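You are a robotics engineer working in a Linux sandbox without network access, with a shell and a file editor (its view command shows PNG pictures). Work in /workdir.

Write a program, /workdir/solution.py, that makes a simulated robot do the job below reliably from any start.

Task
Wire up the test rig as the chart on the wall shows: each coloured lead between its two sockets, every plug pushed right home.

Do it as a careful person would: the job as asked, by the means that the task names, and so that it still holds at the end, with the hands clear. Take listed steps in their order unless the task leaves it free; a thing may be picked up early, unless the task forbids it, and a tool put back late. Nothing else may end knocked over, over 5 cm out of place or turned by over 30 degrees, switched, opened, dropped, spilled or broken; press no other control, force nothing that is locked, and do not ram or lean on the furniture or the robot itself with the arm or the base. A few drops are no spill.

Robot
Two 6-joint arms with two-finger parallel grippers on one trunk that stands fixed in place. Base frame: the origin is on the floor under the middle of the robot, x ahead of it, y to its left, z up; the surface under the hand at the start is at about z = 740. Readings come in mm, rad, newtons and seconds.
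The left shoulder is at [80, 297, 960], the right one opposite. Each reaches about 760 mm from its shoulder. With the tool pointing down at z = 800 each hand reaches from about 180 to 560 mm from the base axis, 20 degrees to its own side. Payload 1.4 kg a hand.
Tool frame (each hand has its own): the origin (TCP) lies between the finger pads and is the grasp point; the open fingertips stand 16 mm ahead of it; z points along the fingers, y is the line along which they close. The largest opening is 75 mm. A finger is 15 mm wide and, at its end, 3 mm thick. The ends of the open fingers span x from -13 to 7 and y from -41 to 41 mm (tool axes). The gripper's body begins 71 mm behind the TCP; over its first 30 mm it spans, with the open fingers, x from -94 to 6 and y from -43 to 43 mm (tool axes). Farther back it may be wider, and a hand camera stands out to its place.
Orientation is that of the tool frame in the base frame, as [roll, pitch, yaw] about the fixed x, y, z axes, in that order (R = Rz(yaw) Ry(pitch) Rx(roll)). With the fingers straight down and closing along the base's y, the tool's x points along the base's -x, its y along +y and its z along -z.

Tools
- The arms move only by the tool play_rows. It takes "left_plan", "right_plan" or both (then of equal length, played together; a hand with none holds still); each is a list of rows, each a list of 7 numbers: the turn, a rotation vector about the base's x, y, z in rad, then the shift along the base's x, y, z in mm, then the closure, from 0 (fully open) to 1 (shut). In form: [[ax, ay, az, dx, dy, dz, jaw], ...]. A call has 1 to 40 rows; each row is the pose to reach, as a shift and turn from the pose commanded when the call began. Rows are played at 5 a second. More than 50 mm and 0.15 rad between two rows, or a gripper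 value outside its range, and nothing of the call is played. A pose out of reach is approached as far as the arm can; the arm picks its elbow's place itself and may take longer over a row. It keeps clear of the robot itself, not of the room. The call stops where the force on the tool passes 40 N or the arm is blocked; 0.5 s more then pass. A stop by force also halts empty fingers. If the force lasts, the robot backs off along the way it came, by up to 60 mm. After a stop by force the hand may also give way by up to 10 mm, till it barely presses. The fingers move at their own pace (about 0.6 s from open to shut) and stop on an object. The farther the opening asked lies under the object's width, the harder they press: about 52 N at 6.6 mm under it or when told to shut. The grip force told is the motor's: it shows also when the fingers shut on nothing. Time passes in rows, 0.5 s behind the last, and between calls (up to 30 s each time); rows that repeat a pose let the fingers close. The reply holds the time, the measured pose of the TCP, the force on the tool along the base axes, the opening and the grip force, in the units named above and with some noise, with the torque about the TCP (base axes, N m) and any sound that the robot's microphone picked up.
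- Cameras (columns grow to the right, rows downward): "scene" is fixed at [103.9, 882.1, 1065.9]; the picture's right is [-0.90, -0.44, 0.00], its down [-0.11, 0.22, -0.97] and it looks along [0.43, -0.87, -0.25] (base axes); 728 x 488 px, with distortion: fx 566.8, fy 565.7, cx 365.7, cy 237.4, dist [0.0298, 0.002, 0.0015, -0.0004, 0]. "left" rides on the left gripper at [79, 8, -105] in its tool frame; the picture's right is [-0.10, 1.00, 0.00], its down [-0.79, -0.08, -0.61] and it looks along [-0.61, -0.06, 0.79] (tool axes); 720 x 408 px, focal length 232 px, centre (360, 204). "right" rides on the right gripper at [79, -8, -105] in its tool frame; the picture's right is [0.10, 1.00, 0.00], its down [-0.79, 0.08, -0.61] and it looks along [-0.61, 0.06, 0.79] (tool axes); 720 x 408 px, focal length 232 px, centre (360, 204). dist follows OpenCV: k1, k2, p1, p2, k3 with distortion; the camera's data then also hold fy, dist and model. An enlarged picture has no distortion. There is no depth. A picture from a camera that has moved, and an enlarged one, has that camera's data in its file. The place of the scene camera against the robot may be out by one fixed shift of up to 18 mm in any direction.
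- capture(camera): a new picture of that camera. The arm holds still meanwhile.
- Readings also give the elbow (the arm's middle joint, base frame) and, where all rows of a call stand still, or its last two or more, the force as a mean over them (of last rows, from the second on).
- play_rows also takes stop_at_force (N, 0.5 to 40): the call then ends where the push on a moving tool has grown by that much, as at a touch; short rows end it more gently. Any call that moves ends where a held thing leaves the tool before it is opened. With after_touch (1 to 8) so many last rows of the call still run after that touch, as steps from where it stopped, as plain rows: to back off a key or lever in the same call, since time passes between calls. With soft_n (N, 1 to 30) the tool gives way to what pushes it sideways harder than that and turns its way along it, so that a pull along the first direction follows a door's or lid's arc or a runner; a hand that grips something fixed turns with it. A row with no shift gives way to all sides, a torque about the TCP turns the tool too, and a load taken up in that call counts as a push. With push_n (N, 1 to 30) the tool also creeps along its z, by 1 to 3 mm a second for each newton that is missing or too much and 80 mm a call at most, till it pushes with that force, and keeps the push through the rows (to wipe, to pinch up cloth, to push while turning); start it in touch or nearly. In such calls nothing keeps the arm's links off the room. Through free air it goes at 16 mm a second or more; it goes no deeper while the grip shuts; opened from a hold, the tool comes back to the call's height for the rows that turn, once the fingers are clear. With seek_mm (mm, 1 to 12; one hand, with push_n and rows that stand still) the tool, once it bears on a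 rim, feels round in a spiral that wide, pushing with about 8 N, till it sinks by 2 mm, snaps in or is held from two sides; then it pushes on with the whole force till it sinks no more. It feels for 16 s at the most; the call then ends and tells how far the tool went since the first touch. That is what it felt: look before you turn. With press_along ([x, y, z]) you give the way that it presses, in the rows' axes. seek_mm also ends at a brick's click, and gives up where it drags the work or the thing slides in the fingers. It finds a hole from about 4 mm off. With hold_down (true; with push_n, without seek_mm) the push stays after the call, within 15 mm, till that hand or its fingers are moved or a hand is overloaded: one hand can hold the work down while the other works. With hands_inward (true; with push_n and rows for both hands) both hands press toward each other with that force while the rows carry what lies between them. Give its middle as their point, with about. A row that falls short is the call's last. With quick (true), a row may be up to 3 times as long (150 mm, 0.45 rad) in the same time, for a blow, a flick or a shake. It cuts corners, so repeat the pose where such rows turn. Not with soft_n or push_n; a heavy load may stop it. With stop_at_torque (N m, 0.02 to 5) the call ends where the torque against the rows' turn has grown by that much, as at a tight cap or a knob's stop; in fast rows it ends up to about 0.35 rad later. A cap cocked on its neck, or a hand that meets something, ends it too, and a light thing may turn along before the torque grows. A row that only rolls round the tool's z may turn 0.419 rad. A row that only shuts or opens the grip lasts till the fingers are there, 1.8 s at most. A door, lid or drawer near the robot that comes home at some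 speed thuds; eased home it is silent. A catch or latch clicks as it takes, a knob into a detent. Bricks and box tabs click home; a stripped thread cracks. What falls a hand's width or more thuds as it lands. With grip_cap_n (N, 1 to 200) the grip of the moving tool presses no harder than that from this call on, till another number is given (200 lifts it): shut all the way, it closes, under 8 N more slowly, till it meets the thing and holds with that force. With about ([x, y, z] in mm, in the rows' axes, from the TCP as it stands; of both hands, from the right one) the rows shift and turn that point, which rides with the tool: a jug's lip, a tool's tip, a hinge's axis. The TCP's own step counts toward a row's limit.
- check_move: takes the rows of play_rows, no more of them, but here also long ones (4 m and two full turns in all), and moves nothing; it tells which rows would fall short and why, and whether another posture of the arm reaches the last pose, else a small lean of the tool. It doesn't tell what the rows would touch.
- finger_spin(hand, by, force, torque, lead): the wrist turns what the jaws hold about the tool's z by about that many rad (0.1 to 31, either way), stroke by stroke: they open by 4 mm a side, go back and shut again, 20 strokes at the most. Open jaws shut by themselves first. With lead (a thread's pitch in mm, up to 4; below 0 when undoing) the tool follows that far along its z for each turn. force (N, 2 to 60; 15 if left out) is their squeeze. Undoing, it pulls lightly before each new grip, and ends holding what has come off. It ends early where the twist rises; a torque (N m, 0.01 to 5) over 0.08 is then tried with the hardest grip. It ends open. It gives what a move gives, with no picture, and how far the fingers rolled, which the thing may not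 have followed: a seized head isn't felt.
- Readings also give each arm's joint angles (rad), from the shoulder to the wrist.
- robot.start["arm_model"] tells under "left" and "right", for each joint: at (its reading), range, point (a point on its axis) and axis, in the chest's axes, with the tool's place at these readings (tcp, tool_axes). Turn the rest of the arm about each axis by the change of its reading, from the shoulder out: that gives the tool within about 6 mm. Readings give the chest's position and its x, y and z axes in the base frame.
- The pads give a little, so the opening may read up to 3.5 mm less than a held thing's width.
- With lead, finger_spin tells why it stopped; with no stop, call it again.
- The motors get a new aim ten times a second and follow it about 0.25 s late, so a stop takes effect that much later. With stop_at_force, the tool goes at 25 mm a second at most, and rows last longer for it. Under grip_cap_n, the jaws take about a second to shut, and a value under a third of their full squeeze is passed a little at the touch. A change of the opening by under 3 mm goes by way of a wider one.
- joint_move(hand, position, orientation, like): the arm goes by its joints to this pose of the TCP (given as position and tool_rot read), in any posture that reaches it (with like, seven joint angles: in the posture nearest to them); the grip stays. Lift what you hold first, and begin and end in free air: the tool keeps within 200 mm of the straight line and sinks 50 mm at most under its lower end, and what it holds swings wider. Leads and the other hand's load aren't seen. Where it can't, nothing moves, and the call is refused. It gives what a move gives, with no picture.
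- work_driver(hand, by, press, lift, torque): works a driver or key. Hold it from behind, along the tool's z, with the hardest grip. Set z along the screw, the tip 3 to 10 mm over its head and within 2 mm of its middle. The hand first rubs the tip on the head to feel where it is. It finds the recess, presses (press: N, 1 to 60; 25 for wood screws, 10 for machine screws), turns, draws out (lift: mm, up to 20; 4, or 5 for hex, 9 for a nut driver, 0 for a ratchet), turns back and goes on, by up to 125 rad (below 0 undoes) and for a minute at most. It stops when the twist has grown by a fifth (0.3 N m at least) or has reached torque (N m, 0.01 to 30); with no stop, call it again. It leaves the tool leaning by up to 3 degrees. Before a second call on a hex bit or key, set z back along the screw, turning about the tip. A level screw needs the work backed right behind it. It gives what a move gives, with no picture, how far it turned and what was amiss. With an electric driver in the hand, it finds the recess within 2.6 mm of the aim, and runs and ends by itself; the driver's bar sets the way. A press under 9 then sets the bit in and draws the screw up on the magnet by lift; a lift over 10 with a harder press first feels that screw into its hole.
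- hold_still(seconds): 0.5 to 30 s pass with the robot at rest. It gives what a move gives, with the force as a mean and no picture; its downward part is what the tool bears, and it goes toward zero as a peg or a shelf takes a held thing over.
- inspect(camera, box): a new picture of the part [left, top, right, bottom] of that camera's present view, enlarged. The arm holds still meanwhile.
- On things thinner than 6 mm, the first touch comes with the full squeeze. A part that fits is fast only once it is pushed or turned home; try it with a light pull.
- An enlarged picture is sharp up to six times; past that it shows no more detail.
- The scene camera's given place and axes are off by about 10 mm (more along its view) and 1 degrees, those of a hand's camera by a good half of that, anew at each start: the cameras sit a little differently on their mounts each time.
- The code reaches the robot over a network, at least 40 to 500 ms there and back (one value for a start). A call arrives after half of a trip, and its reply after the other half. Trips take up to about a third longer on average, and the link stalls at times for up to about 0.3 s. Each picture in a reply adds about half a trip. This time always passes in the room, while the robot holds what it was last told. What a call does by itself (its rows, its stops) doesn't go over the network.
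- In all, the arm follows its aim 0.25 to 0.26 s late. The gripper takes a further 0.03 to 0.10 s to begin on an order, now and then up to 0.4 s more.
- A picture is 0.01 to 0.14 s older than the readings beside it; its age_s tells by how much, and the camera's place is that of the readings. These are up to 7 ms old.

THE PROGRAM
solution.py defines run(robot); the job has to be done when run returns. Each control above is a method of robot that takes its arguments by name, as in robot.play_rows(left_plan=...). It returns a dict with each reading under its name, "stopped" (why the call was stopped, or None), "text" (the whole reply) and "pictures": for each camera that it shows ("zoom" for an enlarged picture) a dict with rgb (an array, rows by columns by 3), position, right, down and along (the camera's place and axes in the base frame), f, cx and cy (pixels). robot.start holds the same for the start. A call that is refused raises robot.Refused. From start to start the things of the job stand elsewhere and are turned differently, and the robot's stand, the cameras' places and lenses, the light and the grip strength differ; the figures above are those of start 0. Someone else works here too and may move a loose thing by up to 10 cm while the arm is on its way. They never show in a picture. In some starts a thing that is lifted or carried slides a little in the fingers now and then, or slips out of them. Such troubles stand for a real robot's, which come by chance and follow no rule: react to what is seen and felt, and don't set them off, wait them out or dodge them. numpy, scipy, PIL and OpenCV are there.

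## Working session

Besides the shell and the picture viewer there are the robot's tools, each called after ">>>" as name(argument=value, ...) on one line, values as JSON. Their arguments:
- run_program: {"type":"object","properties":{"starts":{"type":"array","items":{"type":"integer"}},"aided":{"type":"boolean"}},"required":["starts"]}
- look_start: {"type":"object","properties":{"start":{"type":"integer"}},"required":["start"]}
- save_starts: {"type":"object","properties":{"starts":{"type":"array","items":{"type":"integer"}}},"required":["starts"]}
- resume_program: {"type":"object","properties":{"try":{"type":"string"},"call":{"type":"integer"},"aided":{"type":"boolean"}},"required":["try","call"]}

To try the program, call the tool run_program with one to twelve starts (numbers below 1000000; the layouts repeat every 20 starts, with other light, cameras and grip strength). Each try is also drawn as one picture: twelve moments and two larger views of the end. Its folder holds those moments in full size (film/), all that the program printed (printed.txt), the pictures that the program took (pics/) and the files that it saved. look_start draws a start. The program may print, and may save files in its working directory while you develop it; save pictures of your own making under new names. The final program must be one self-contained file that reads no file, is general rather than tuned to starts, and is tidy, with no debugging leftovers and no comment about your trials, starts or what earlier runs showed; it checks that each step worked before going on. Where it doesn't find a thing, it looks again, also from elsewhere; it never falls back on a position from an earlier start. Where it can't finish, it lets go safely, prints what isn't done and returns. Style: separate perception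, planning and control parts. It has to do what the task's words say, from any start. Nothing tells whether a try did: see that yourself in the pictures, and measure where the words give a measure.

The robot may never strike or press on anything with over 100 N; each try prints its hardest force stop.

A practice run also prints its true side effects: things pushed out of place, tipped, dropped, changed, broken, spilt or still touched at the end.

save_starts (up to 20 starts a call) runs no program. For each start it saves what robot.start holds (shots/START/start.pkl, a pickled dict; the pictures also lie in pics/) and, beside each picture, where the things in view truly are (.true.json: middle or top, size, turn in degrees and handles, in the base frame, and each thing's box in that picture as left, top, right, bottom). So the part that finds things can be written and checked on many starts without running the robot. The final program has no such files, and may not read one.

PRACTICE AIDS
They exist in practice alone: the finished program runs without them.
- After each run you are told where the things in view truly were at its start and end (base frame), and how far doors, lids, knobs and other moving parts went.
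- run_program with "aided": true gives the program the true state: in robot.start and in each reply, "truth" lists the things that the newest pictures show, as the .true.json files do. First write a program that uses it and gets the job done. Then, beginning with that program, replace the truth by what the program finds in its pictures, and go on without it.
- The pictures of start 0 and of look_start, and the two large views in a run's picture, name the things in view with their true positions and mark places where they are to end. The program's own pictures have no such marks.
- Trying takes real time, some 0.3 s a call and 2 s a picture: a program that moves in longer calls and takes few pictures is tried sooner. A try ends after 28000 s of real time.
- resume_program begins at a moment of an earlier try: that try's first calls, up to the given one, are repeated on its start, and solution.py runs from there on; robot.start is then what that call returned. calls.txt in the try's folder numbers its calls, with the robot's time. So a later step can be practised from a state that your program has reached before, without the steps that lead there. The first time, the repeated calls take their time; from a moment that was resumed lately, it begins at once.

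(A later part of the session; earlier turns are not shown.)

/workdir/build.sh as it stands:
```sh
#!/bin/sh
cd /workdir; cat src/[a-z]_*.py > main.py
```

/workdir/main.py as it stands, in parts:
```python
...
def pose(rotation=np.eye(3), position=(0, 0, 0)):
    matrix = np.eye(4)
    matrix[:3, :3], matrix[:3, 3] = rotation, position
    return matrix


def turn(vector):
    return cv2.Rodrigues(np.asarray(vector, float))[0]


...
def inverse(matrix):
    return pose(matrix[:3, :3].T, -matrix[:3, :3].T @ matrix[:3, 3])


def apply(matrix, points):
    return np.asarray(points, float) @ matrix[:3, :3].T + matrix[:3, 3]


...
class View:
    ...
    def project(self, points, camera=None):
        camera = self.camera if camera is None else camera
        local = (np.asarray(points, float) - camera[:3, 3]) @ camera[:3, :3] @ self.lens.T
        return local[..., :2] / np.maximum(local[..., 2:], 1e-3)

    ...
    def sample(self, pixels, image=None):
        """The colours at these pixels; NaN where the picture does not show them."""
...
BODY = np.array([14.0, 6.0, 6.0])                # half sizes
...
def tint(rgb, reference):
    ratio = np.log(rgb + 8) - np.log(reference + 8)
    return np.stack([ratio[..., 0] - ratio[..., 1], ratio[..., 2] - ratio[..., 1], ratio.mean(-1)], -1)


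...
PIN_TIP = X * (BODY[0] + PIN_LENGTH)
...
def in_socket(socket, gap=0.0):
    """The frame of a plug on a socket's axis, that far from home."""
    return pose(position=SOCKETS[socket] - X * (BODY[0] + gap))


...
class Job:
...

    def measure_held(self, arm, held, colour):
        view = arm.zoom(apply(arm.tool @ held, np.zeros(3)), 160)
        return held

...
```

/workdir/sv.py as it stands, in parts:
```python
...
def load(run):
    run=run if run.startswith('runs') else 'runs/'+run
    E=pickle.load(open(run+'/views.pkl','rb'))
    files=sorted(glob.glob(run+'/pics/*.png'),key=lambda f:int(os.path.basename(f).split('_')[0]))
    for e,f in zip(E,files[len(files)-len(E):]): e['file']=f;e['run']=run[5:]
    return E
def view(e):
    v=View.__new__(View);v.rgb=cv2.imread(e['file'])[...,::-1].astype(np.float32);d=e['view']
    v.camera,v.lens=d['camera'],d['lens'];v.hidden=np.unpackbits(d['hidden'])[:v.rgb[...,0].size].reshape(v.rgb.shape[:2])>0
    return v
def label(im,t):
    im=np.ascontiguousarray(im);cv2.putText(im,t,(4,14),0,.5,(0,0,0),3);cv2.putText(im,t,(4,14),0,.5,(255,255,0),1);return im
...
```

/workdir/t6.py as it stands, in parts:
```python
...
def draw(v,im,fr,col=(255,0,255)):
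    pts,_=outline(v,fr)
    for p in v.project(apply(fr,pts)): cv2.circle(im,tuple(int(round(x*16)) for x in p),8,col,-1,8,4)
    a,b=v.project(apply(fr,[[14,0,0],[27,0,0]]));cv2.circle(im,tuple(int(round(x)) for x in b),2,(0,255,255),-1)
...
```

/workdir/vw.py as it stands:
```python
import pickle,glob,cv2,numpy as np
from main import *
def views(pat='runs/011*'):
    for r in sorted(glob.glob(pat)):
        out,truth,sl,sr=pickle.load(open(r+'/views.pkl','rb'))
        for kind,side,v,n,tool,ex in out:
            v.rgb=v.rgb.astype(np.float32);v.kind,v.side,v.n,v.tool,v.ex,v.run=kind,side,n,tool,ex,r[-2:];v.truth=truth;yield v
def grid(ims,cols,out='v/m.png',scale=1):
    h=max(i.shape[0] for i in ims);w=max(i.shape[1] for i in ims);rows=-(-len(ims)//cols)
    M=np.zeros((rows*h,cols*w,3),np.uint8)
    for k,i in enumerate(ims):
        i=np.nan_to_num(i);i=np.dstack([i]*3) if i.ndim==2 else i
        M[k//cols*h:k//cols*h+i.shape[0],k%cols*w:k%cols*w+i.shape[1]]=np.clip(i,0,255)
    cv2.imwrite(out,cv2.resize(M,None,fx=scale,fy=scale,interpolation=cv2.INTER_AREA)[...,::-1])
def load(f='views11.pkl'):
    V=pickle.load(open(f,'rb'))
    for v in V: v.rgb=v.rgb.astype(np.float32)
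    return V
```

```bash
cd /workdir && cat > src/f_held.py <<'EOF'
def colour_steps(view, inner, outer, own):
    """How clearly the plug's own colour ends between each inner point and its outer one (0 to 1)."""
    inside, outside = (tint(view.sample(view.project(points)), own) for points in (inner, outer))
    step = np.linalg.norm(inside - outside, axis=-1)
    foreign = [np.linalg.norm(side * np.float32([1, 1, 0.25]), axis=-1) for side in (inside, outside)]
    return np.nan_to_num(np.tanh(step / 0.2) * (0.6 + 0.4 * np.tanh((foreign[1] - foreign[0]) / 0.1)), nan=0.2)


def held_plug(view, frame):
    """Find how a plug sits between the fingers, from its front upper and its rear lower edge.

    Returns its frame and how clearly both edges show (0 to 1).
    """
    own = np.nanmedian(view.sample(view.project(apply(frame, [[(x, y, z) for x, z in ((-14, 4), (-14, -2), (-8, 6))
                                                               for y in np.linspace(-4, 4, 9)]])))[0], axis=0)
    lifts = np.arange(-10, 10.1, 0.2)

    def edge(x, z, ys):
        points = np.array([[(x, y, z + lift) for y in ys] for lift in lifts])
        out = Z * 0.5 * np.sign(z)
        return colour_steps(view, apply(frame, points - out), apply(frame, points + out), own)

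    front = np.sort(edge(BODY[0] - 1, BODY[2], np.linspace(-4, 4, 12)), axis=1)[:, :9].mean(1)
    corners = [edge(1 - BODY[0], -BODY[2], side * np.linspace(3, 4.6, 4)).mean(1) for side in (-1, 1)]
    rear = 0.6 * np.max(corners, axis=0) + 0.4 * np.min(corners, axis=0)
    front, rear = (ndimage.gaussian_filter1d(profile, 1.5) for profile in (front, rear))
    unlikely = 0.03 * (np.abs(lifts[:, None]) + np.abs(lifts) + np.abs(lifts[:, None] - lifts))
    i, k = np.unravel_index((front[:, None] + rear - unlikely).argmax(), unlikely.shape)
    pitch = np.arctan2(lifts[i] - lifts[k], 2 * BODY[0] - 2)
    return frame @ pose(turn(-Y * pitch), Z * (lifts[i] + lifts[k]) / 2), min(front[i], rear[k])


EOF
./build.sh; cat > t9.py <<'EOF'
from sv import *
ims=[]
def edges(v,im,fr,col):
    for x,z in((13,6),(-13,-6)):
        for p in v.project(apply(fr,[(x,y,z) for y in np.linspace(-5,5,8)])): cv2.circle(im,tuple(int(round(x*16)) for x in p),14,col,-1,8,4)
for run in sys.argv[1:]:
  for e in load(run):
    if 'measure_held' in e['stack'] and e['zoom']:
        v=view(e);im=v.rgb.copy();f0=e['tool']@e['info']['held'];fr,q=held_plug(v,f0);edges(v,im,fr,(0,255,255))
        d=inverse(f0)@fr;c=v.project(f0[:3,3]).astype(int)
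        ims.append(label(im[max(c[1]-100,0):c[1]+110,c[0]-85:c[0]+85][::-1,::-1],'%d %.1f %.0f q%.2f'%(e['n'],apply(d,PIN_TIP)[2],np.degrees(np.arcsin(d[2,0])),q)))
grid(ims[:48],8,'v/m.png',1)
ims=[]
for run in sys.argv[1:]:
  for e in load(run):
    if 'gap_at' in e['stack'] and e['zoom']:
        v=view(e);im=v.rgb.copy();f0=in_socket(e['info']['socket']);c=v.project(f0[:3,3]).astype(int)
        from t6 import draw;draw(v,im,f0)
        ims.append(label(im[max(c[1]-110,0):c[1]+100,max(c[0]-85,0):c[0]+85][::-1,::-1],'%d'%e['n']))
if ims: grid(ims[:48],8,'v/b.png',1)
EOF
python t9.py 012_start0 012_start3
```

```text
(no output)
```

View /workdir/v/m.png

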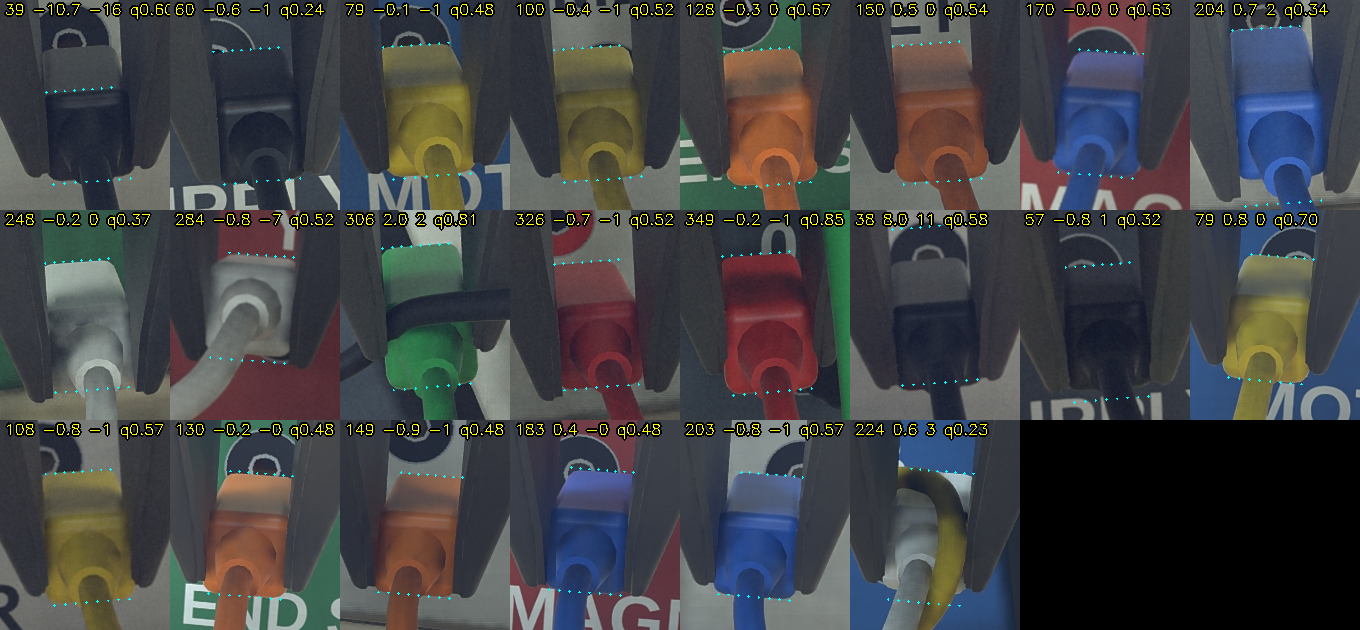

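View /workdir/v/b.png

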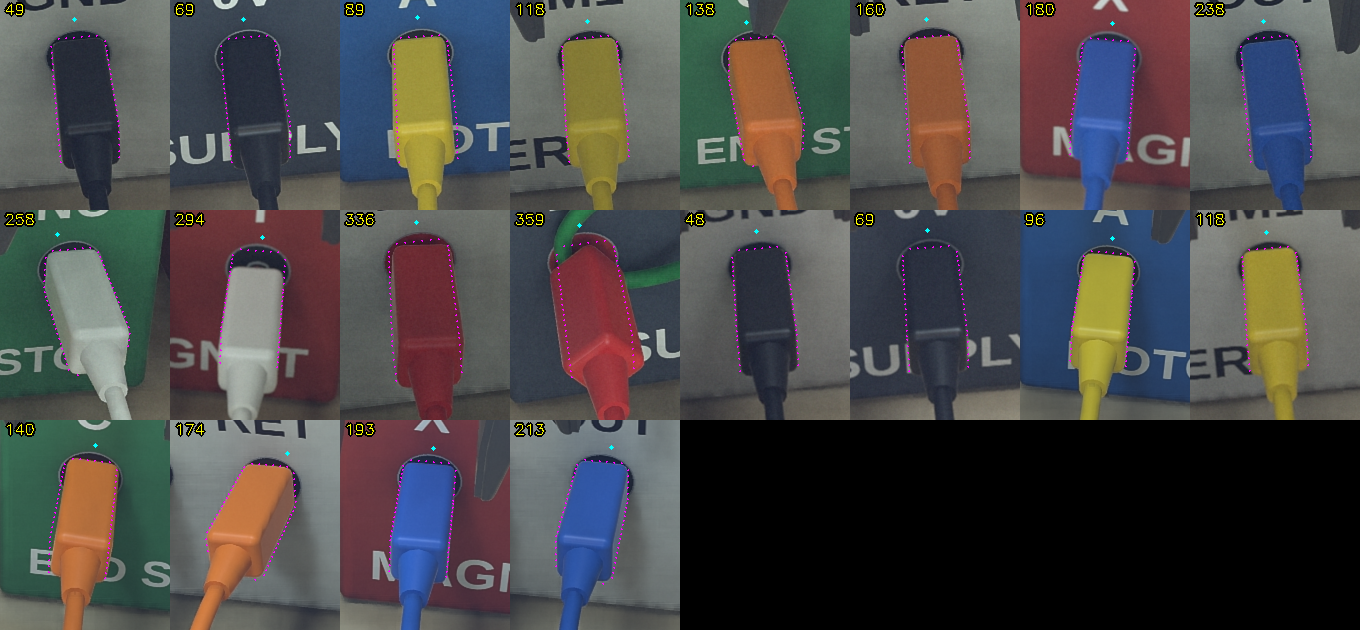

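```bash
cd /workdir; ls; wc -l src/*.py dev.py; cat build.sh; cat src/a_base.py src/b_rig.py
```

```text
__pycache__
an1.py
an2.py
an3.py
an4.py
an5.py
an6.py
an7.py
build.sh
data.py
dev.py
devlib.py
exp.py
fit1.py
kin.py
main.py
mkviews.py
mont.py
pics
poses.pkl
rp.py
runs
shots
show.py
solution.py
src
start0
sv.py
t1.py
t2.py
t3.py
t4.py
t5.py
t6.py
t7.py
t8.py
t9.py
v
views11.pkl
vw.py
   88 src/a_base.py
  263 src/b_rig.py
  170 src/c_hand.py
  203 src/d_plugs.py
   58 src/e_chart.py
   32 src/f_held.py
  133 src/g_plan.py
  189 src/h_arm.py
  294 src/k_job.py
   71 dev.py
 1501 total
#!/bin/sh
cd /workdir; cat src/[a-z]_*.py > main.py
"""Wire up the test rig as the chart on the wall shows.

Lengths are in mm. Unless a name says otherwise, places are in the rig frame: its origin lies on
the bench under the driver's middle socket, x points into the boxes, y to the left and z up.
"""
import itertools
from dataclasses import dataclass, field

import cv2
import numpy as np
from scipy import ndimage
from scipy.optimize import least_squares
from scipy.spatial.transform import Rotation

# ----------------------------------------------------------------------------------------------
# The shapes of things
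# ----------------------------------------------------------------------------------------------

# name: (middle y, width, top z, sockets from left to right)
BOXES = {
    "SUPPLY": (190.0, 102.0, 127.0, ("+12V", "0V", "+5V")),
    "DRIVER": (0.0, 248.0, 71.0, ("GND", "VIN", "AUX", "M2", "M1", "RET", "OUT")),
    "MOTOR": (-180.0, 75.0, 71.0, ("A", "B")),
    "END STOP": (-274.0, 75.0, 71.0, ("C", "NC")),
    "MAGNET": (-368.0, 75.0, 71.0, ("X", "Y")),
}
SOCKET_PITCH, SOCKET_HEIGHT, RING_RADIUS = 32.0, 42.0, 7.0
SOCKET_NAMES = [f"{box} {label}" for box, spec in BOXES.items() for label in spec[3]]
SOCKETS = np.array([[0.0, middle + SOCKET_PITCH * ((len(labels) - 1) / 2 - i), SOCKET_HEIGHT]
                    for middle, _, _, labels in BOXES.values() for i in range(len(labels))])
EDGE_DEPTH = 1.0                                 # the rounded edges lie this far behind the rings
FOOT = 2.0                                       # the boxes stand this far above the bench
BENCH_Z = 740.0                                  # in the base frame
X, Y, Z = np.eye(3)


class Trouble(Exception):
    """A step did not work."""


# ----------------------------------------------------------------------------------------------
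# Geometry
# ----------------------------------------------------------------------------------------------

def pose(rotation=np.eye(3), position=(0, 0, 0)):
    matrix = np.eye(4)
    matrix[:3, :3], matrix[:3, 3] = rotation, position
    return matrix


def turn(vector):
    return cv2.Rodrigues(np.asarray(vector, float))[0]


def turn_vector(rotation):
    return Rotation.from_matrix(rotation).as_rotvec()


def inverse(matrix):
    return pose(matrix[:3, :3].T, -matrix[:3, :3].T @ matrix[:3, 3])


def apply(matrix, points):
    return np.asarray(points, float) @ matrix[:3, :3].T + matrix[:3, 3]


def nudged(matrix, step):
    """The pose shifted by step[:3] and turned about its own origin by step[3:]."""
    return pose(turn(step[3:]) @ matrix[:3, :3], matrix[:3, 3] + step[:3])


def difference(goal, start):
    """The step for which nudged(start, step) is goal."""
    return np.r_[goal[:3, 3] - start[:3, 3], turn_vector(goal[:3, :3] @ start[:3, :3].T)]


def unit(vector):
    return vector / np.maximum(np.linalg.norm(vector, axis=-1, keepdims=True), 1e-9)


def heading(yaw):
    return np.array([np.cos(yaw), np.sin(yaw), 0.0])


def wrap(angle):
    return (angle + np.pi) % (2 * np.pi) - np.pi


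# ----------------------------------------------------------------------------------------------
# Perception: pictures and the rig
# ----------------------------------------------------------------------------------------------

@dataclass
class Sheet:
    """A flat grid of sample points: rows run along `down`, columns along `across`."""
    origin: np.ndarray
    down: np.ndarray
    across: np.ndarray
    shape: tuple

    def point(self, row, column):
        return self.origin + np.multiply.outer(row, self.down) + np.multiply.outer(column, self.across)

    def cell(self, points):
        offset = np.asarray(points) - self.origin
        return np.stack([offset @ axis / (axis @ axis) for axis in (self.down, self.across)], -1)


def front_sheet(left, right, top, bottom, step, x=0.0):
    """Part of an upright plane, as seen from the robot."""
    shape = round((top - bottom) / step) + 1, round((left - right) / step) + 1
    return Sheet(np.array([x, left, top]), -step * Z, -step * Y, shape)


class View:
    """A picture together with the pose of its camera."""

    def __init__(self, picture, camera):
        self.rgb = np.asarray(picture["rgb"], np.float32)
        self.lens = np.array([[picture["f"], 0, picture["cx"] - 0.5],
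                              [0, picture["f"], picture["cy"] - 0.5], [0, 0, 1]])
        self.camera = camera
        self.hidden = np.zeros(self.rgb.shape[:2], bool)

    @property
    def eye(self):
        return self.camera[:3, 3]

    def project(self, points, camera=None):
        camera = self.camera if camera is None else camera
        local = (np.asarray(points, float) - camera[:3, 3]) @ camera[:3, :3] @ self.lens.T
        return local[..., :2] / np.maximum(local[..., 2:], 1e-3)

    def ray(self, pixels):
        pixels = np.asarray(pixels, float)
        flat = (pixels - self.lens[:2, 2]) / self.lens[0, 0]
        return np.concatenate([flat, np.ones_like(flat[..., :1])], -1) @ self.camera[:3, :3].T

    def hit(self, pixels, axis, level):
        """Where the pixels' rays meet the plane on which that coordinate has that level."""
        ray = self.ray(pixels)
        return self.eye + ray * ((level - self.eye[axis]) / ray[..., axis])[..., None]

    def sample(self, pixels, image=None):
        """The colours at these pixels; NaN where the picture does not show them."""
        image = self.rgb if image is None else image
        spots = np.clip(pixels, -9, 9999).astype(np.float32).reshape(-1, pixels.shape[-2], 2)
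        values = cv2.remap(image, spots, None, cv2.INTER_LINEAR, borderMode=cv2.BORDER_REPLICATE)
        blind = cv2.remap(self.hidden.astype(np.uint8), spots, None, cv2.INTER_NEAREST, borderValue=1)
        values[blind > 0] = np.nan
        return values.reshape(pixels.shape[:-1] + image.shape[2:])

    def flatten(self, sheet):
        """The picture as it lies on a sheet."""
        return self.sample(self.project(sheet.point(*np.indices(sheet.shape))))


def peak(scores):
    """The place of the highest score, finer than a cell, and that score."""
    place = np.array(np.unravel_index(np.argmax(scores), scores.shape))
    best, fine = scores[tuple(place)], place.astype(float)
    for axis, step in enumerate(np.eye(scores.ndim, dtype=int)):
        if not 0 < place[axis] < scores.shape[axis] - 1:
            return fine, -1.0
        before, after = scores[tuple(place - step)], scores[tuple(place + step)]
        fine[axis] += 0.5 * (before - after) / min(before + after - 2 * best, -1e-9)
    return fine, float(best)


@dataclass
class Marks:
    """Known points and where a picture shows them. Each counts along its `ways` (pixel axes)."""
    points: np.ndarray
    pixels: np.ndarray
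    ways: np.ndarray

    @classmethod
    def spots(cls, points, pixels, spread):
        points, pixels = np.reshape(points, (-1, 3)), np.reshape(pixels, (-1, 2))
        return cls(points.repeat(2, 0), pixels.repeat(2, 0), np.tile(np.eye(2), (len(points), 1)) / spread)

    def __add__(self, other):
        return Marks(*(np.concatenate(pair) for pair in zip(vars(self).values(), vars(other).values())))

    def misses(self, view, camera=None):
        return ((view.project(self.points, camera) - self.pixels) * self.ways).sum(1)


def robust(misses):
    """Misses rescaled so that far-off ones count little in a least-squares fit."""
    return np.sign(misses) * np.sqrt(4 * np.log1p(misses ** 2 / 4))


def fit_camera(view, marks, expected, shift_spread, turn_spread):
    """Move the view's camera so that the marks fit, while it stays near the expected pose."""
    spread = np.repeat([shift_spread, turn_spread], 3)

    def misses(step):
        return np.r_[robust(marks.misses(view, nudged(expected, step * spread))), step]

    found = least_squares(misses, difference(view.camera, expected) / spread, method="lm", max_nfev=200)
    view.camera = nudged(expected, found.x * spread)


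def find_socket_row(view):
    """Find the row of sockets in a picture whose camera pose is known only in the base frame.

    Returns the marks of the sockets seen, or None.
    """
    light = np.log(view.rgb.max(2) + 15)
    dark = cv2.GaussianBlur(light, (0, 0), 5.5) - cv2.GaussianBlur(light, (0, 0), 2.8)
    rows, columns = np.nonzero((dark == cv2.dilate(dark, np.ones((7, 7)))) & (dark > 0.03) & ~view.hidden)
    blobs = np.c_[columns, rows].astype(float)
    level = view.hit(blobs, 0, 540.0)[:, 2] - BENCH_Z
    blobs = blobs[(view.ray(blobs)[:, 0] > 0) & (level > -80) & (level < 150)]
    if len(blobs) < 8:
        return None
    empty = np.ones(light.shape, np.uint8)
    empty[blobs[:, 1].astype(int), blobs[:, 0].astype(int)] = 0
    nearness = np.exp(-cv2.distanceTransform(empty, cv2.DIST_L2, 5) ** 2 / 12)
    smooth = np.log(cv2.GaussianBlur(view.rgb, (0, 0), 1.5) + 10)
    leading = [np.clip(smooth[..., c] - np.delete(smooth, c, 2).max(2), -0.2, 0.2) * 10 for c in (2, 1, 0)]
    places = np.r_[SOCKETS[:, 1], [BOXES[box][0] for box in ("MOTOR", "END STOP", "MAGNET")]]
    first, second = (blobs[i.ravel()] for i in np.indices((len(blobs),) * 2))
    gap = first - second
    likely = (gap[:, 0] > 100) & (np.abs(gap[:, 1]) < 0.45 * gap[:, 0])
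    first, second = first[likely], second[likely]
    if not len(first):
        return None
    best, found = 0.0, None
    for (i, j), depth_ratio in itertools.product([(3, 14), (5, 15), (6, 13), (9, 14), (3, 10)],
                                                 np.linspace(-0.4, 0.4, 17)):
        share = (places - places[j]) / (places[i] - places[j])
        share = share * (1 + depth_ratio) / (1 + depth_ratio * share)
        pixels = second[:, None] + share[:, None] * (first - second)[:, None]
        u, v = (np.clip(np.rint(pixels[..., k]).astype(int), 0, light.shape[1 - k] - 1) for k in (0, 1))
        score = nearness[v[:, :16], u[:, :16]].sum(1) + sum(leading[k][v[:, 16 + k], u[:, 16 + k]] for k in range(3))
        if score.max() > best:
            best, found = score.max(), pixels[score.argmax(), :16]
    if best < 10:
        return None
    distance = np.linalg.norm(found[:, None] - blobs, axis=2)
    seen = distance.min(1) < 4
    return Marks.spots(SOCKETS[seen], blobs[distance.argmin(1)[seen]], 1.0)


def ring_marks(view, reach=4.0, step=0.25):
    """The middles of the sockets' rings."""
    size = round((RING_RADIUS + 2) / step)
    radius = np.hypot(*(np.indices((2 * size + 1,) * 2) - size)) * step
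    outside = (radius > RING_RADIUS) * (radius < RING_RADIUS + 2)
    inside = (radius < RING_RADIUS) * (radius > RING_RADIUS - 2)
    kernel = (outside / outside.sum() - inside / inside.sum()).astype(np.float32)
    half = size * step + reach
    points, pixels = [], []
    for socket in SOCKETS:
        sheet = front_sheet(socket[1] + half, socket[1] - half, socket[2] + half, socket[2] - half, step)
        patch = view.flatten(sheet)
        if np.isnan(patch).any():
            continue
        contrast = np.linalg.norm([cv2.matchTemplate(patch[..., c].copy(), kernel, cv2.TM_CCORR) for c in range(3)],
                                  axis=0)
        place, score = peak(contrast)
        if score > 0.15 * patch.mean():
            points.append(socket)
            pixels.append(view.project(sheet.point(*(place + size))))
    return Marks.spots(points, pixels, 0.15 * np.sqrt(view.lens[0, 0] / 232))


def edge_marks(view, reach=3.0, step=0.25):
    """Points on the outlines of the boxes' fronts."""
    points, normals = [], []
    for middle, width, height, _ in BOXES.values():
        for side in (-1, 1):
            for z in np.arange(10, height - 5, 9):
                points.append([EDGE_DEPTH, middle + side * width / 2, z])
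                normals.append(Y)
        for y in np.arange(8, width - 5, 15):
            points += [[EDGE_DEPTH, middle - width / 2 + y, z] for z in (FOOT, height)]
            normals += [Z, Z]
    points, normals = np.array(points, float), np.array(normals)
    offsets = np.arange(-reach, reach + step, step)
    along = np.cross(normals, X)
    profiles = sum(view.sample(view.project((points + shift * along)[:, None] + offsets[:, None] * normals[:, None]))
                   for shift in (-2, -1, 0, 1, 2))
    slopes = np.linalg.norm(ndimage.gaussian_filter1d(np.log(profiles / 5 + 20), 2, axis=1, order=1), axis=2)
    keep, found = [], []
    for i, slope in enumerate(slopes):
        if np.isfinite(slope).all():
            place, score = peak(slope)
            if score > 0.01:
                keep.append(i)
                found.append(points[i] + normals[i] * (place[0] * step - reach))
    points, found = points[keep], np.reshape(found, (-1, 3))
    tangent = unit(view.project(points + along[keep]) - view.project(points))
    return Marks(points, view.project(found), tangent[:, ::-1] * [1, -1] / (0.8 * view.lens[0, 0] / 232))


class Panel:
    """The print on the boxes' fronts, remembered in order to find the rig in later pictures."""

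    STEP = 0.5

    def __init__(self):
        self.patches = {}                        # (y, z) -> (pixels per mm, half width, half height, picture)

    @staticmethod
    def places():
        """(y, z, half width, half height) of the rings and labels."""
        for _, y, z in SOCKETS:
            yield y, z, 9.0, 9.0
            yield y, z + 17.0, 13.0, 7.5
        for middle, _, _, _ in BOXES.values():
            for shift in (-14.0, 14.0):
                yield middle + shift, 15.0, 14.0, 7.5

    @staticmethod
    def grey(patch):
        return patch @ np.float32([0.3, 0.5, 0.2])

    def learn(self, view):
        """Keep each patch from the picture that shows it best."""
        for y, z, wide, high in self.places():
            patch = view.flatten(front_sheet(y + wide, y - wide, z + high, z - high, self.STEP))
            detail = np.linalg.norm(np.diff(view.project([[0, y, z], [0, y, z + 1]]), axis=0))
            if np.isfinite(patch).all() and detail > self.patches.get((y, z), (0,))[0]:
                self.patches[y, z] = detail, wide, high, self.grey(patch)

    def marks(self, view, reach):
        """Where the picture shows the patches, searched for within reach of where they should be."""
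        points, pixels = [], []
        for (y, z), (learnt, wide, high, patch) in self.patches.items():
            sheet = front_sheet(y + wide + reach, y - wide - reach, z + high + reach, z - high - reach, self.STEP)
            middle = view.project([[0, y, z], [0, y, z + 1]])
            detail = np.linalg.norm(middle[1] - middle[0])
            if np.isnan(view.sample(middle)).any() or not 0.3 < detail < 30:
                continue
            seen = self.grey(view.flatten(sheet))
            blind = np.isnan(seen)
            seen[blind] = np.nanmean(seen)
            soft = 0.3 / self.STEP
            seen = cv2.GaussianBlur(seen, (0, 0), np.hypot(soft, 0.7 / learnt / self.STEP))
            known = cv2.GaussianBlur(patch, (0, 0), np.hypot(soft, 0.7 / detail / self.STEP))
            place, score = peak(cv2.matchTemplate(seen, known, cv2.TM_CCOEFF_NORMED))
            row, column = np.rint(place).astype(int)
            if score > 0.85 and blind[row:row + patch.shape[0], column:column + patch.shape[1]].mean() < 0.03:
                points.append([0, y, z])
                pixels.append(view.project(sheet.point(*(place + (np.array(patch.shape) - 1) / 2))))
        return Marks.spots(points, pixels, 0.25 * np.sqrt(view.lens[0, 0] / 232))
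```

```bash
cd /workdir; cat src/c_hand.py src/d_plugs.py
```

```text
# ----------------------------------------------------------------------------------------------
# Perception: where a hand really is
# ----------------------------------------------------------------------------------------------

FULL_OPENING = 75.0
FINGERTIP = np.array([7.0, 1.5, 16.0])           # a fingertip's rear corner; y counts from the pad
FINGER_PARTS = [                                 # convex parts of a finger; y counts from the pad
    [(7, 0, 16), (7, 3, 16), (-7, 0, 16), (-7, 3, 16), (7, 12, -22), (7, 0, -22), (-40, 0, -22), (-40, 7, -22)],
    [(7, 9, -10), (7, 0, -10), (-28, 0, -10), (7, 0, -66), (7, 30, -66), (-60, 0, -45), (-40, 32, -50),
     (-94, 0, -66), (-94, 30, -66)],
]
PALM = [(x, y, z) for x in (-94, 12) for y in (-50, 50) for z in (-66, -95)]


def finger_parts(opening):
    """The convex parts of both fingers, in the tool frame."""
    return [(np.array(part, float) + Y * opening / 2) * [1, side, 1] for side in (-1, 1) for part in FINGER_PARTS]


def cover(view, parts, margin):
    """The pixels that these convex parts cover, widened by a margin in pixels."""
    mask = np.zeros(view.hidden.shape, np.uint8)
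    for part in parts:
        cv2.fillConvexPoly(mask, cv2.convexHull(np.clip(view.project(part), -2e4, 2e4).astype(np.int32)), 1)
    size = 2 * round(margin) + 1
    return cv2.dilate(mask, np.ones((size, size))) > 0


def fingertip_marks(views):
    """The tips of the open fingers, from pictures before different backgrounds (tool frame)."""
    view = views[0]
    tips = (FINGERTIP + Y * FULL_OPENING / 2) * [[1, -1, 1], [1, 1, 1]]
    expected = view.project(tips)
    across = unit(expected[1] - expected[0])
    upward = np.array([across[1], -across[0]])
    scale = np.linalg.norm(expected[1] - expected[0]) / np.linalg.norm(tips[1] - tips[0])
    light = np.max([cv2.GaussianBlur(v.rgb.max(2), (0, 0), 0.7) for v in views], axis=0)
    dark = (light < (np.percentile(light, 6) + np.percentile(light, 70)) / 2).astype(np.uint8)
    dark = cv2.morphologyEx(dark, cv2.MORPH_OPEN, cv2.getStructuringElement(cv2.MORPH_ELLIPSE, (7, 7)))
    count, labels, stats, middles = cv2.connectedComponentsWithStats(dark)
    fingers = [i for i in range(1, count) if labels[-1].tolist().count(i) > 10 * scale]
    if len(fingers) != 2:
        return None
    found = []
    for i in sorted(fingers, key=lambda i: middles[i, 0]):
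        pixels = np.argwhere(labels == i)[:, ::-1]
        height = pixels @ upward
        top = pixels[height > height.max() - 1.2 * scale]
        if np.ptp(top @ across) > 5.5 * scale:
            return None
        found.append(across * (top @ across).mean() + upward * height.max())
    if abs(unit(found[1] - found[0]) @ upward) > 0.04:
        return None
    return Marks.spots(tips, found, 0.7)


class Chain:
    """An arm's kinematics as its readings tell them, in the base frame."""

    JOINTS = [0, 1, 3, 4, 5, 6]

    def __init__(self, start, side):
        model = start["arm_model"][side]
        self.home, self.limits, points, axes = (np.array(model[key], float)[self.JOINTS]
                                                for key in ("at", "range", "point", "axis"))
        self.points, self.axes = points + start["chest position"], unit(axes)
        self.tool = pose(Rotation.from_matrix(np.transpose(model["tool_axes"])).as_matrix(),
                         np.add(model["tcp"], start["chest position"]))

    def forward(self, joints):
        """The tool's pose and its Jacobian."""
        moved, axes, points = np.eye(4), [], []
        for point, axis, angle in zip(self.points, self.axes, joints - self.home):
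            axes.append(moved[:3, :3] @ axis)
            points.append(apply(moved, point))
            rotation = turn(axis * angle)
            moved = moved @ pose(rotation, point - rotation @ point)
        tool = moved @ self.tool
        return tool, np.c_[np.cross(axes, tool[:3, 3] - points), axes].T

    def solve(self, goal, joints):
        """The joint angles near these that reach the goal, or None."""
        joints = np.array(joints, float)
        for _ in range(40):
            tool, jacobian = self.forward(joints)
            step = np.linalg.lstsq(jacobian, difference(goal, tool), rcond=None)[0]
            size = np.abs(step).max()
            joints += step * min(1.0, 0.3 / max(size, 1e-9))
            if size < 1e-5:
                return joints
        return None

    def slack(self, joints):
        """The least distance of a joint from its limits."""
        return min((joints - self.limits[:, 0]).min(), (self.limits[:, 1] - joints).min())


class Calibration:
    """A running estimate of how an arm's readings relate to the rig (an iterated Kalman filter).

    Its state: the rig's place in the base frame (x, y, z, yaw), the camera's error on its mount,
    the joints' zero errors, and their play, which changes whenever they move.
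    """

    RIG, MOUNT, ZERO, PLAY = slice(0, 4), slice(4, 10), slice(10, 16), slice(16, 22)
    PLAY_SPREAD = np.radians([0.1, 0.1, 0.1, 0.15, 0.2, 0.2])
    SPREAD = np.r_[100, 200, 4, 0.1, 12, 12, 12, 0.012, 0.012, 0.012, 0.01, 0.015, 0.025, 0.04, 0.04, 0.04, PLAY_SPREAD]

    def __init__(self, chain, mount):
        self.chain, self.given_mount = chain, mount
        self.state = np.r_[540.0, 150.0, BENCH_Z, np.zeros(19)]
        self.covariance = np.diag(self.SPREAD ** 2)
        self.joints = chain.home

    def rig(self, state=None):
        x, y, z, yaw = (self.state if state is None else state)[self.RIG]
        return pose(turn(Z * yaw), (x, y, z))

    def mount(self, state=None):
        return nudged(self.given_mount, (self.state if state is None else state)[self.MOUNT])

    def tool(self, joints, state=None):
        state = self.state if state is None else state
        return inverse(self.rig(state)) @ self.chain.forward(joints + state[self.ZERO] + state[self.PLAY])[0]

    def camera(self, joints, state=None):
        return self.tool(joints, state) @ self.mount(state)

    def joints_for(self, tool, near):
        """The readings at which the tool really has this pose, or None."""
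        error = self.state[self.ZERO] + self.state[self.PLAY]
        joints = self.chain.solve(self.rig() @ tool, near + error)
        return None if joints is None else joints - error

    def moved_to(self, joints):
        kept = np.ones(len(self.state))
        kept[self.PLAY] = np.exp(-np.abs(joints - self.joints).max() / 0.5)
        self.state = self.state * kept
        self.covariance = self.covariance * np.outer(kept, kept) + np.diag((1 - kept ** 2) * self.SPREAD ** 2)
        self.joints = joints

    def fitted(self, misses):
        """State and covariance once the measurement misses(state) has been taken in."""
        root = np.linalg.cholesky(self.covariance)
        step = np.zeros(len(self.state))
        for _ in range(6):
            now = misses(self.state + root @ step)
            slopes = np.array([misses(self.state + root @ (step + 1e-4 * way)) - now
                               for way in np.eye(len(step))]).T * 1e4
            for scale in (30.0, 10.0, 4.0, 2.0, 2.0, 2.0):
                change = np.zeros(len(step)) if scale == 30.0 else change
                weights = 1 / (1 + ((now + slopes @ change) / scale) ** 2) if scale < 30 else np.ones(len(now))
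                normal = (slopes.T * weights) @ slopes + np.eye(len(step))
                change = np.linalg.solve(normal, -(slopes.T * weights) @ now - step)
            step += change
            if np.abs(slopes @ change).max() < 0.3:
                break
        return self.state + root @ step, root @ np.linalg.inv(normal) @ root.T

    def take_fingertips(self, view, marks):
        self.state, self.covariance = self.fitted(lambda state: marks.misses(view, self.mount(state)))

    def take_rig(self, view, marks, keep=True):
        """Take in what a picture shows of the rig, and put its camera right."""
        state, covariance = self.fitted(lambda state: marks.misses(view, self.camera(self.joints, state)))
        view.camera = self.camera(self.joints, state)
        if keep:
            self.state, self.covariance = state, covariance


# ----------------------------------------------------------------------------------------------
# Perception: leads and plugs
# ----------------------------------------------------------------------------------------------

# A plug's frame lies in the middle of its body; x points along its pin.
BODY = np.array([14.0, 6.0, 6.0])                # half sizes
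ROUNDING, PIN_LENGTH = 1.2, 13.0

# Each material against the bench, lit and shaded: log of red to green, of blue to green, of brightness.
MATERIALS = {
    "green": [(-0.95, -0.30, -0.35), (-0.70, -0.20, -0.80)],
    "red": [(0.88, 0.20, -0.35), (0.68, 0.30, -0.85)],
    "white": [(-0.09, 0.13, 0.55), (-0.06, 0.12, -0.25)],
    "black": [(-0.12, 0.25, -0.60), (-0.15, 0.32, -1.30)],
    "orange": [(0.38, -0.42, 0.00), (0.42, -0.10, -0.60)],
    "yellow": [(0.00, -0.95, 0.05), (0.06, -0.45, -0.55)],
    "blue": [(-0.55, 0.72, -0.15), (-0.40, 0.60, -0.75)],
    "bench": [(0.00, -0.02, 0.25), (0.00, 0.07, -0.65)],
}
COLOURS = list(MATERIALS)[:-1]
BENCH = Sheet(np.array([-8.0, 360.0, BODY[2]]), -X, -Y, (340, 920))


@dataclass(eq=False)
class Plug:
    colour: str
    frame: np.ndarray
    score: float = 1.0

    @property
    def place(self):
        return self.frame[:3, 3]

    @property
    def yaw(self):
        return np.arctan2(self.frame[1, 0], self.frame[0, 0])


def level_frame(position, yaw):
    return pose(turn(Z * yaw), position)


def centred(held):
    """A plug's frame in the tool's, once the pads have squared it and brought it to their middle."""
    along = unit(held[:3, 0] * [1, 0, 1])
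    across = Y * np.sign(held[1, 1])
    return pose(np.c_[along, across, np.cross(along, across)], held[:3, 3] * [1, 0, 1])


def tint(rgb, reference):
    ratio = np.log(rgb + 8) - np.log(reference + 8)
    return np.stack([ratio[..., 0] - ratio[..., 1], ratio[..., 2] - ratio[..., 1], ratio.mean(-1)], -1)


def bench_colour(view):
    patch = view.flatten(Sheet(np.array([-10.0, 260.0, 0.0]), -4 * X, -4 * Y, (60, 160))).reshape(-1, 3)
    patch = patch[np.isfinite(patch).all(1)]
    if len(patch) < 20:
        raise Trouble("the picture does not show the bench")
    return np.median(patch, axis=0)


def likeness(view, bench=None):
    """For each lead's colour, a picture of how much each pixel looks like it (0 to 1)."""
    weights = np.float32([1, 1, 0.35])
    seen = tint(cv2.GaussianBlur(view.rgb, (0, 0), 0.7), bench_colour(view) if bench is None else bench) * weights
    distances = []
    for lit, shaded in np.float32(list(MATERIALS.values())) * weights:
        offset, span = seen - lit, shaded - lit
        distances.append(((offset - np.clip(offset @ span / (span @ span), 0, 1)[..., None] * span) ** 2).sum(-1))
    nearness = 1 / (np.float32(distances) + 4e-4)
    return dict(zip(COLOURS, nearness / nearness.sum(0)))


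def plug_template():
    """Points in a lying plug's frame, their way out of the plug, and how its colour counts there."""
    groups = [(np.linspace(-12, 12, 7), (-4.5, -1.5, 1.5, 4.5), (0, 0), 0.8),
              ((-17, -19.5, -22), (-1.5, 1.5), (0, 0), 0.12),
              ((-25, -28, -31), (0,), (0, 0), 0.08),
              ((17, 20, 23), (-4, 0, 4), (1, 0), -0.3)]
    for side in (-1, 1):
        groups += [(np.linspace(-12, 12, 5), (9 * side,), (0, side), -0.1),
                   ((-20, -24, -28), (7.5 * side,), (-1, 0.3 * side), -0.07)]
    rows = [(x, y, 0, *out, 0, weight / len(xs) / len(ys)) for xs, ys, out, weight in groups for x in xs for y in ys]
    return np.split(np.array(rows, float), [3, 6], axis=1)


def plug_parts(frame):
    """The body and the sleeve of a plug, as convex parts."""
    corners = np.array(list(itertools.product((-1, 1), repeat=3)))
    return [apply(frame, corners * BODY), apply(frame, corners * (8, 4, 4) - X * (BODY[0] + 6))]


def shows_bench(view, points):
    """Which of these points on the bench the picture shows from steeply enough."""
    steep = np.linalg.norm(points - view.eye, axis=-1) < 2.7 * view.eye[2]
    return steep & np.isfinite(view.sample(view.project(points))[..., 0])


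def on_bench(flat, points, unknown):
    """Look up points in a picture that lies on the bench."""
    cells = BENCH.cell(points)[..., ::-1].astype(np.float32)
    values = cv2.remap(flat, cells, None, cv2.INTER_LINEAR, borderValue=np.nan)
    return np.where(np.isnan(values), unknown, values)


def cable_cue(flat, frame):
    """How much more clearly a cable runs on behind a plug than before it (-1 to 1)."""
    fan = np.array([[(x, y * x / 4, 0) for y in np.linspace(-1, 1, 15)] for x in (32, 36, 40, 44)])
    behind, before = (on_bench(flat, apply(frame, fan * way), 0.0).max(1).mean() for way in (-1, 1))
    return behind - before


def lying_plugs(view, colour, like):
    """The plugs of this colour that lie on the bench, the clearest first."""
    template, outward, weights = plug_template()
    yaws = np.radians(np.arange(-180, 180, 7.5))
    points = BENCH.point(*np.indices(BENCH.shape))
    pixels, shown = view.project(points), shows_bench(view, points)
    plugs = []
    while len(plugs) < 2:
        flat = np.where(shown, view.sample(pixels, like), np.float32(np.nan))
        solid = cv2.blur(np.nan_to_num(flat), (8, 8))[::2, ::2]
        places = points[::2, ::2][solid > max(0.55, np.sort(solid, None)[-3000])]
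        if not len(places):
            break
        smear = (places - view.eye) * [1, 1, 0] * BODY[2] / view.eye[2]
        scores = np.empty((len(places), len(yaws)))
        for k, yaw in enumerate(yaws):
            rotation = turn(Z * yaw).T
            aside = np.sign(smear @ (outward @ rotation).T)[..., None] * smear[:, None]
            scores[:, k] = on_bench(flat, places[:, None] + template @ rotation + aside, 0.4) @ weights[:, 0]
        i, k = np.unravel_index(scores.argmax(), scores.shape)
        if scores[i, k] < 0.5:
            break
        near = np.linalg.norm(places - places[i], axis=1) < 15
        reverse = scores * np.outer(near, np.cos(yaws - yaws[k]) < -0.8)
        both = [Plug(colour, level_frame(places[i], yaws[k]), scores[i, k])
                for i, k in ((i, k), np.unravel_index(reverse.argmax(), scores.shape))]
        plugs.append(max(both, key=lambda plug: plug.score + 0.2 * cable_cue(flat, plug.frame)))
        like = np.where(cover(view, plug_parts(plugs[-1].frame), view.lens[0, 0] / 200), np.float32(0), like)
    return plugs


def outline(view, frame, spacing=1.5):
    """Points on the outline of a plug's body (plug frame), each with its outward normal."""
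    eye, inner = apply(inverse(frame), view.eye), BODY - ROUNDING
    points, normals = [], []
    for along in range(3):
        for signs in itertools.product((-1, 1), repeat=2):
            corner = np.insert(signs, along, 0)
            if np.sum((eye * corner > inner)[corner != 0]) != 1:
                continue
            steps = np.linspace(-1, 1, round(2 * inner[along] / spacing)) * (inner[along] - 0.5)
            edge = corner * inner + steps[:, None] * np.eye(3)[along]
            normal = unit(np.cross(edge - eye, np.eye(3)[along]))
            normal *= np.sign(normal @ corner)[:, None]
            points.append(edge + ROUNDING * normal)
            normals.append(normal)
    points, normals = np.concatenate(points), np.concatenate(normals)
    rays = unit(points - eye)
    sleeve = np.outer(np.linspace(-BODY[0] - 30, -BODY[0], 16), X) - eye
    distance = np.linalg.norm(np.cross(rays[:, None], sleeve), axis=2)
    free = (distance > np.linspace(1.5, 5.5, 16)).all(1) | (points[:, 0] > -BODY[0] + 6)
    return points[free], normals[free]


def fit_plug(views, frame, freedoms, reaches=(5.0, 2.5, 1.5), step=0.25):
    """Fit a plug's frame to its outline in (view, likeness) pairs.

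    freedoms: how far it may be off, as shifts and turns along its own axes.
    Returns the frame and the share of the outline that was found.
    """
    freedoms, expected, change, share = np.array(freedoms, float), frame, np.zeros(6), 0.0

    def moved(change):
        return expected @ nudged(np.eye(4), change * freedoms)

    for reach in reaches:
        offsets = np.arange(-reach - 1, reach + 1 + step, step)
        found, total = [], 0
        for view, like in views:
            points, normals = outline(view, frame)
            lines = apply(frame, points[:, None] + offsets[:, None] * normals[:, None])
            drops = -ndimage.gaussian_filter1d(view.sample(view.project(lines), like), 0.6 / step, axis=1, order=1)
            total += np.isfinite(drops).all(1).sum()
            for point, normal, drop in zip(points, normals, drops):
                place, height = peak(np.nan_to_num(drop) * (1 - 0.4 * (offsets / offsets[-1]) ** 2))
                if height > 0.1 * step and np.isfinite(drop).all():
                    found.append((point, frame[:3, :3] @ normal,
                                  apply(frame, point + normal * (offsets[0] + place[0] * step))))
        if len(found) < 6:
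            return frame, 0.0
        points, normals, seen = map(np.array, zip(*found))

        def gaps(change):
            return ((apply(moved(change), points) - seen) * normals).sum(1)

        change = least_squares(lambda c: np.r_[robust(gaps(c) / (0.2 * reach)), c], change, method="lm").x
        frame, share = moved(change), np.sum(np.abs(gaps(change)) < 0.8) / total
    return frame, share
```

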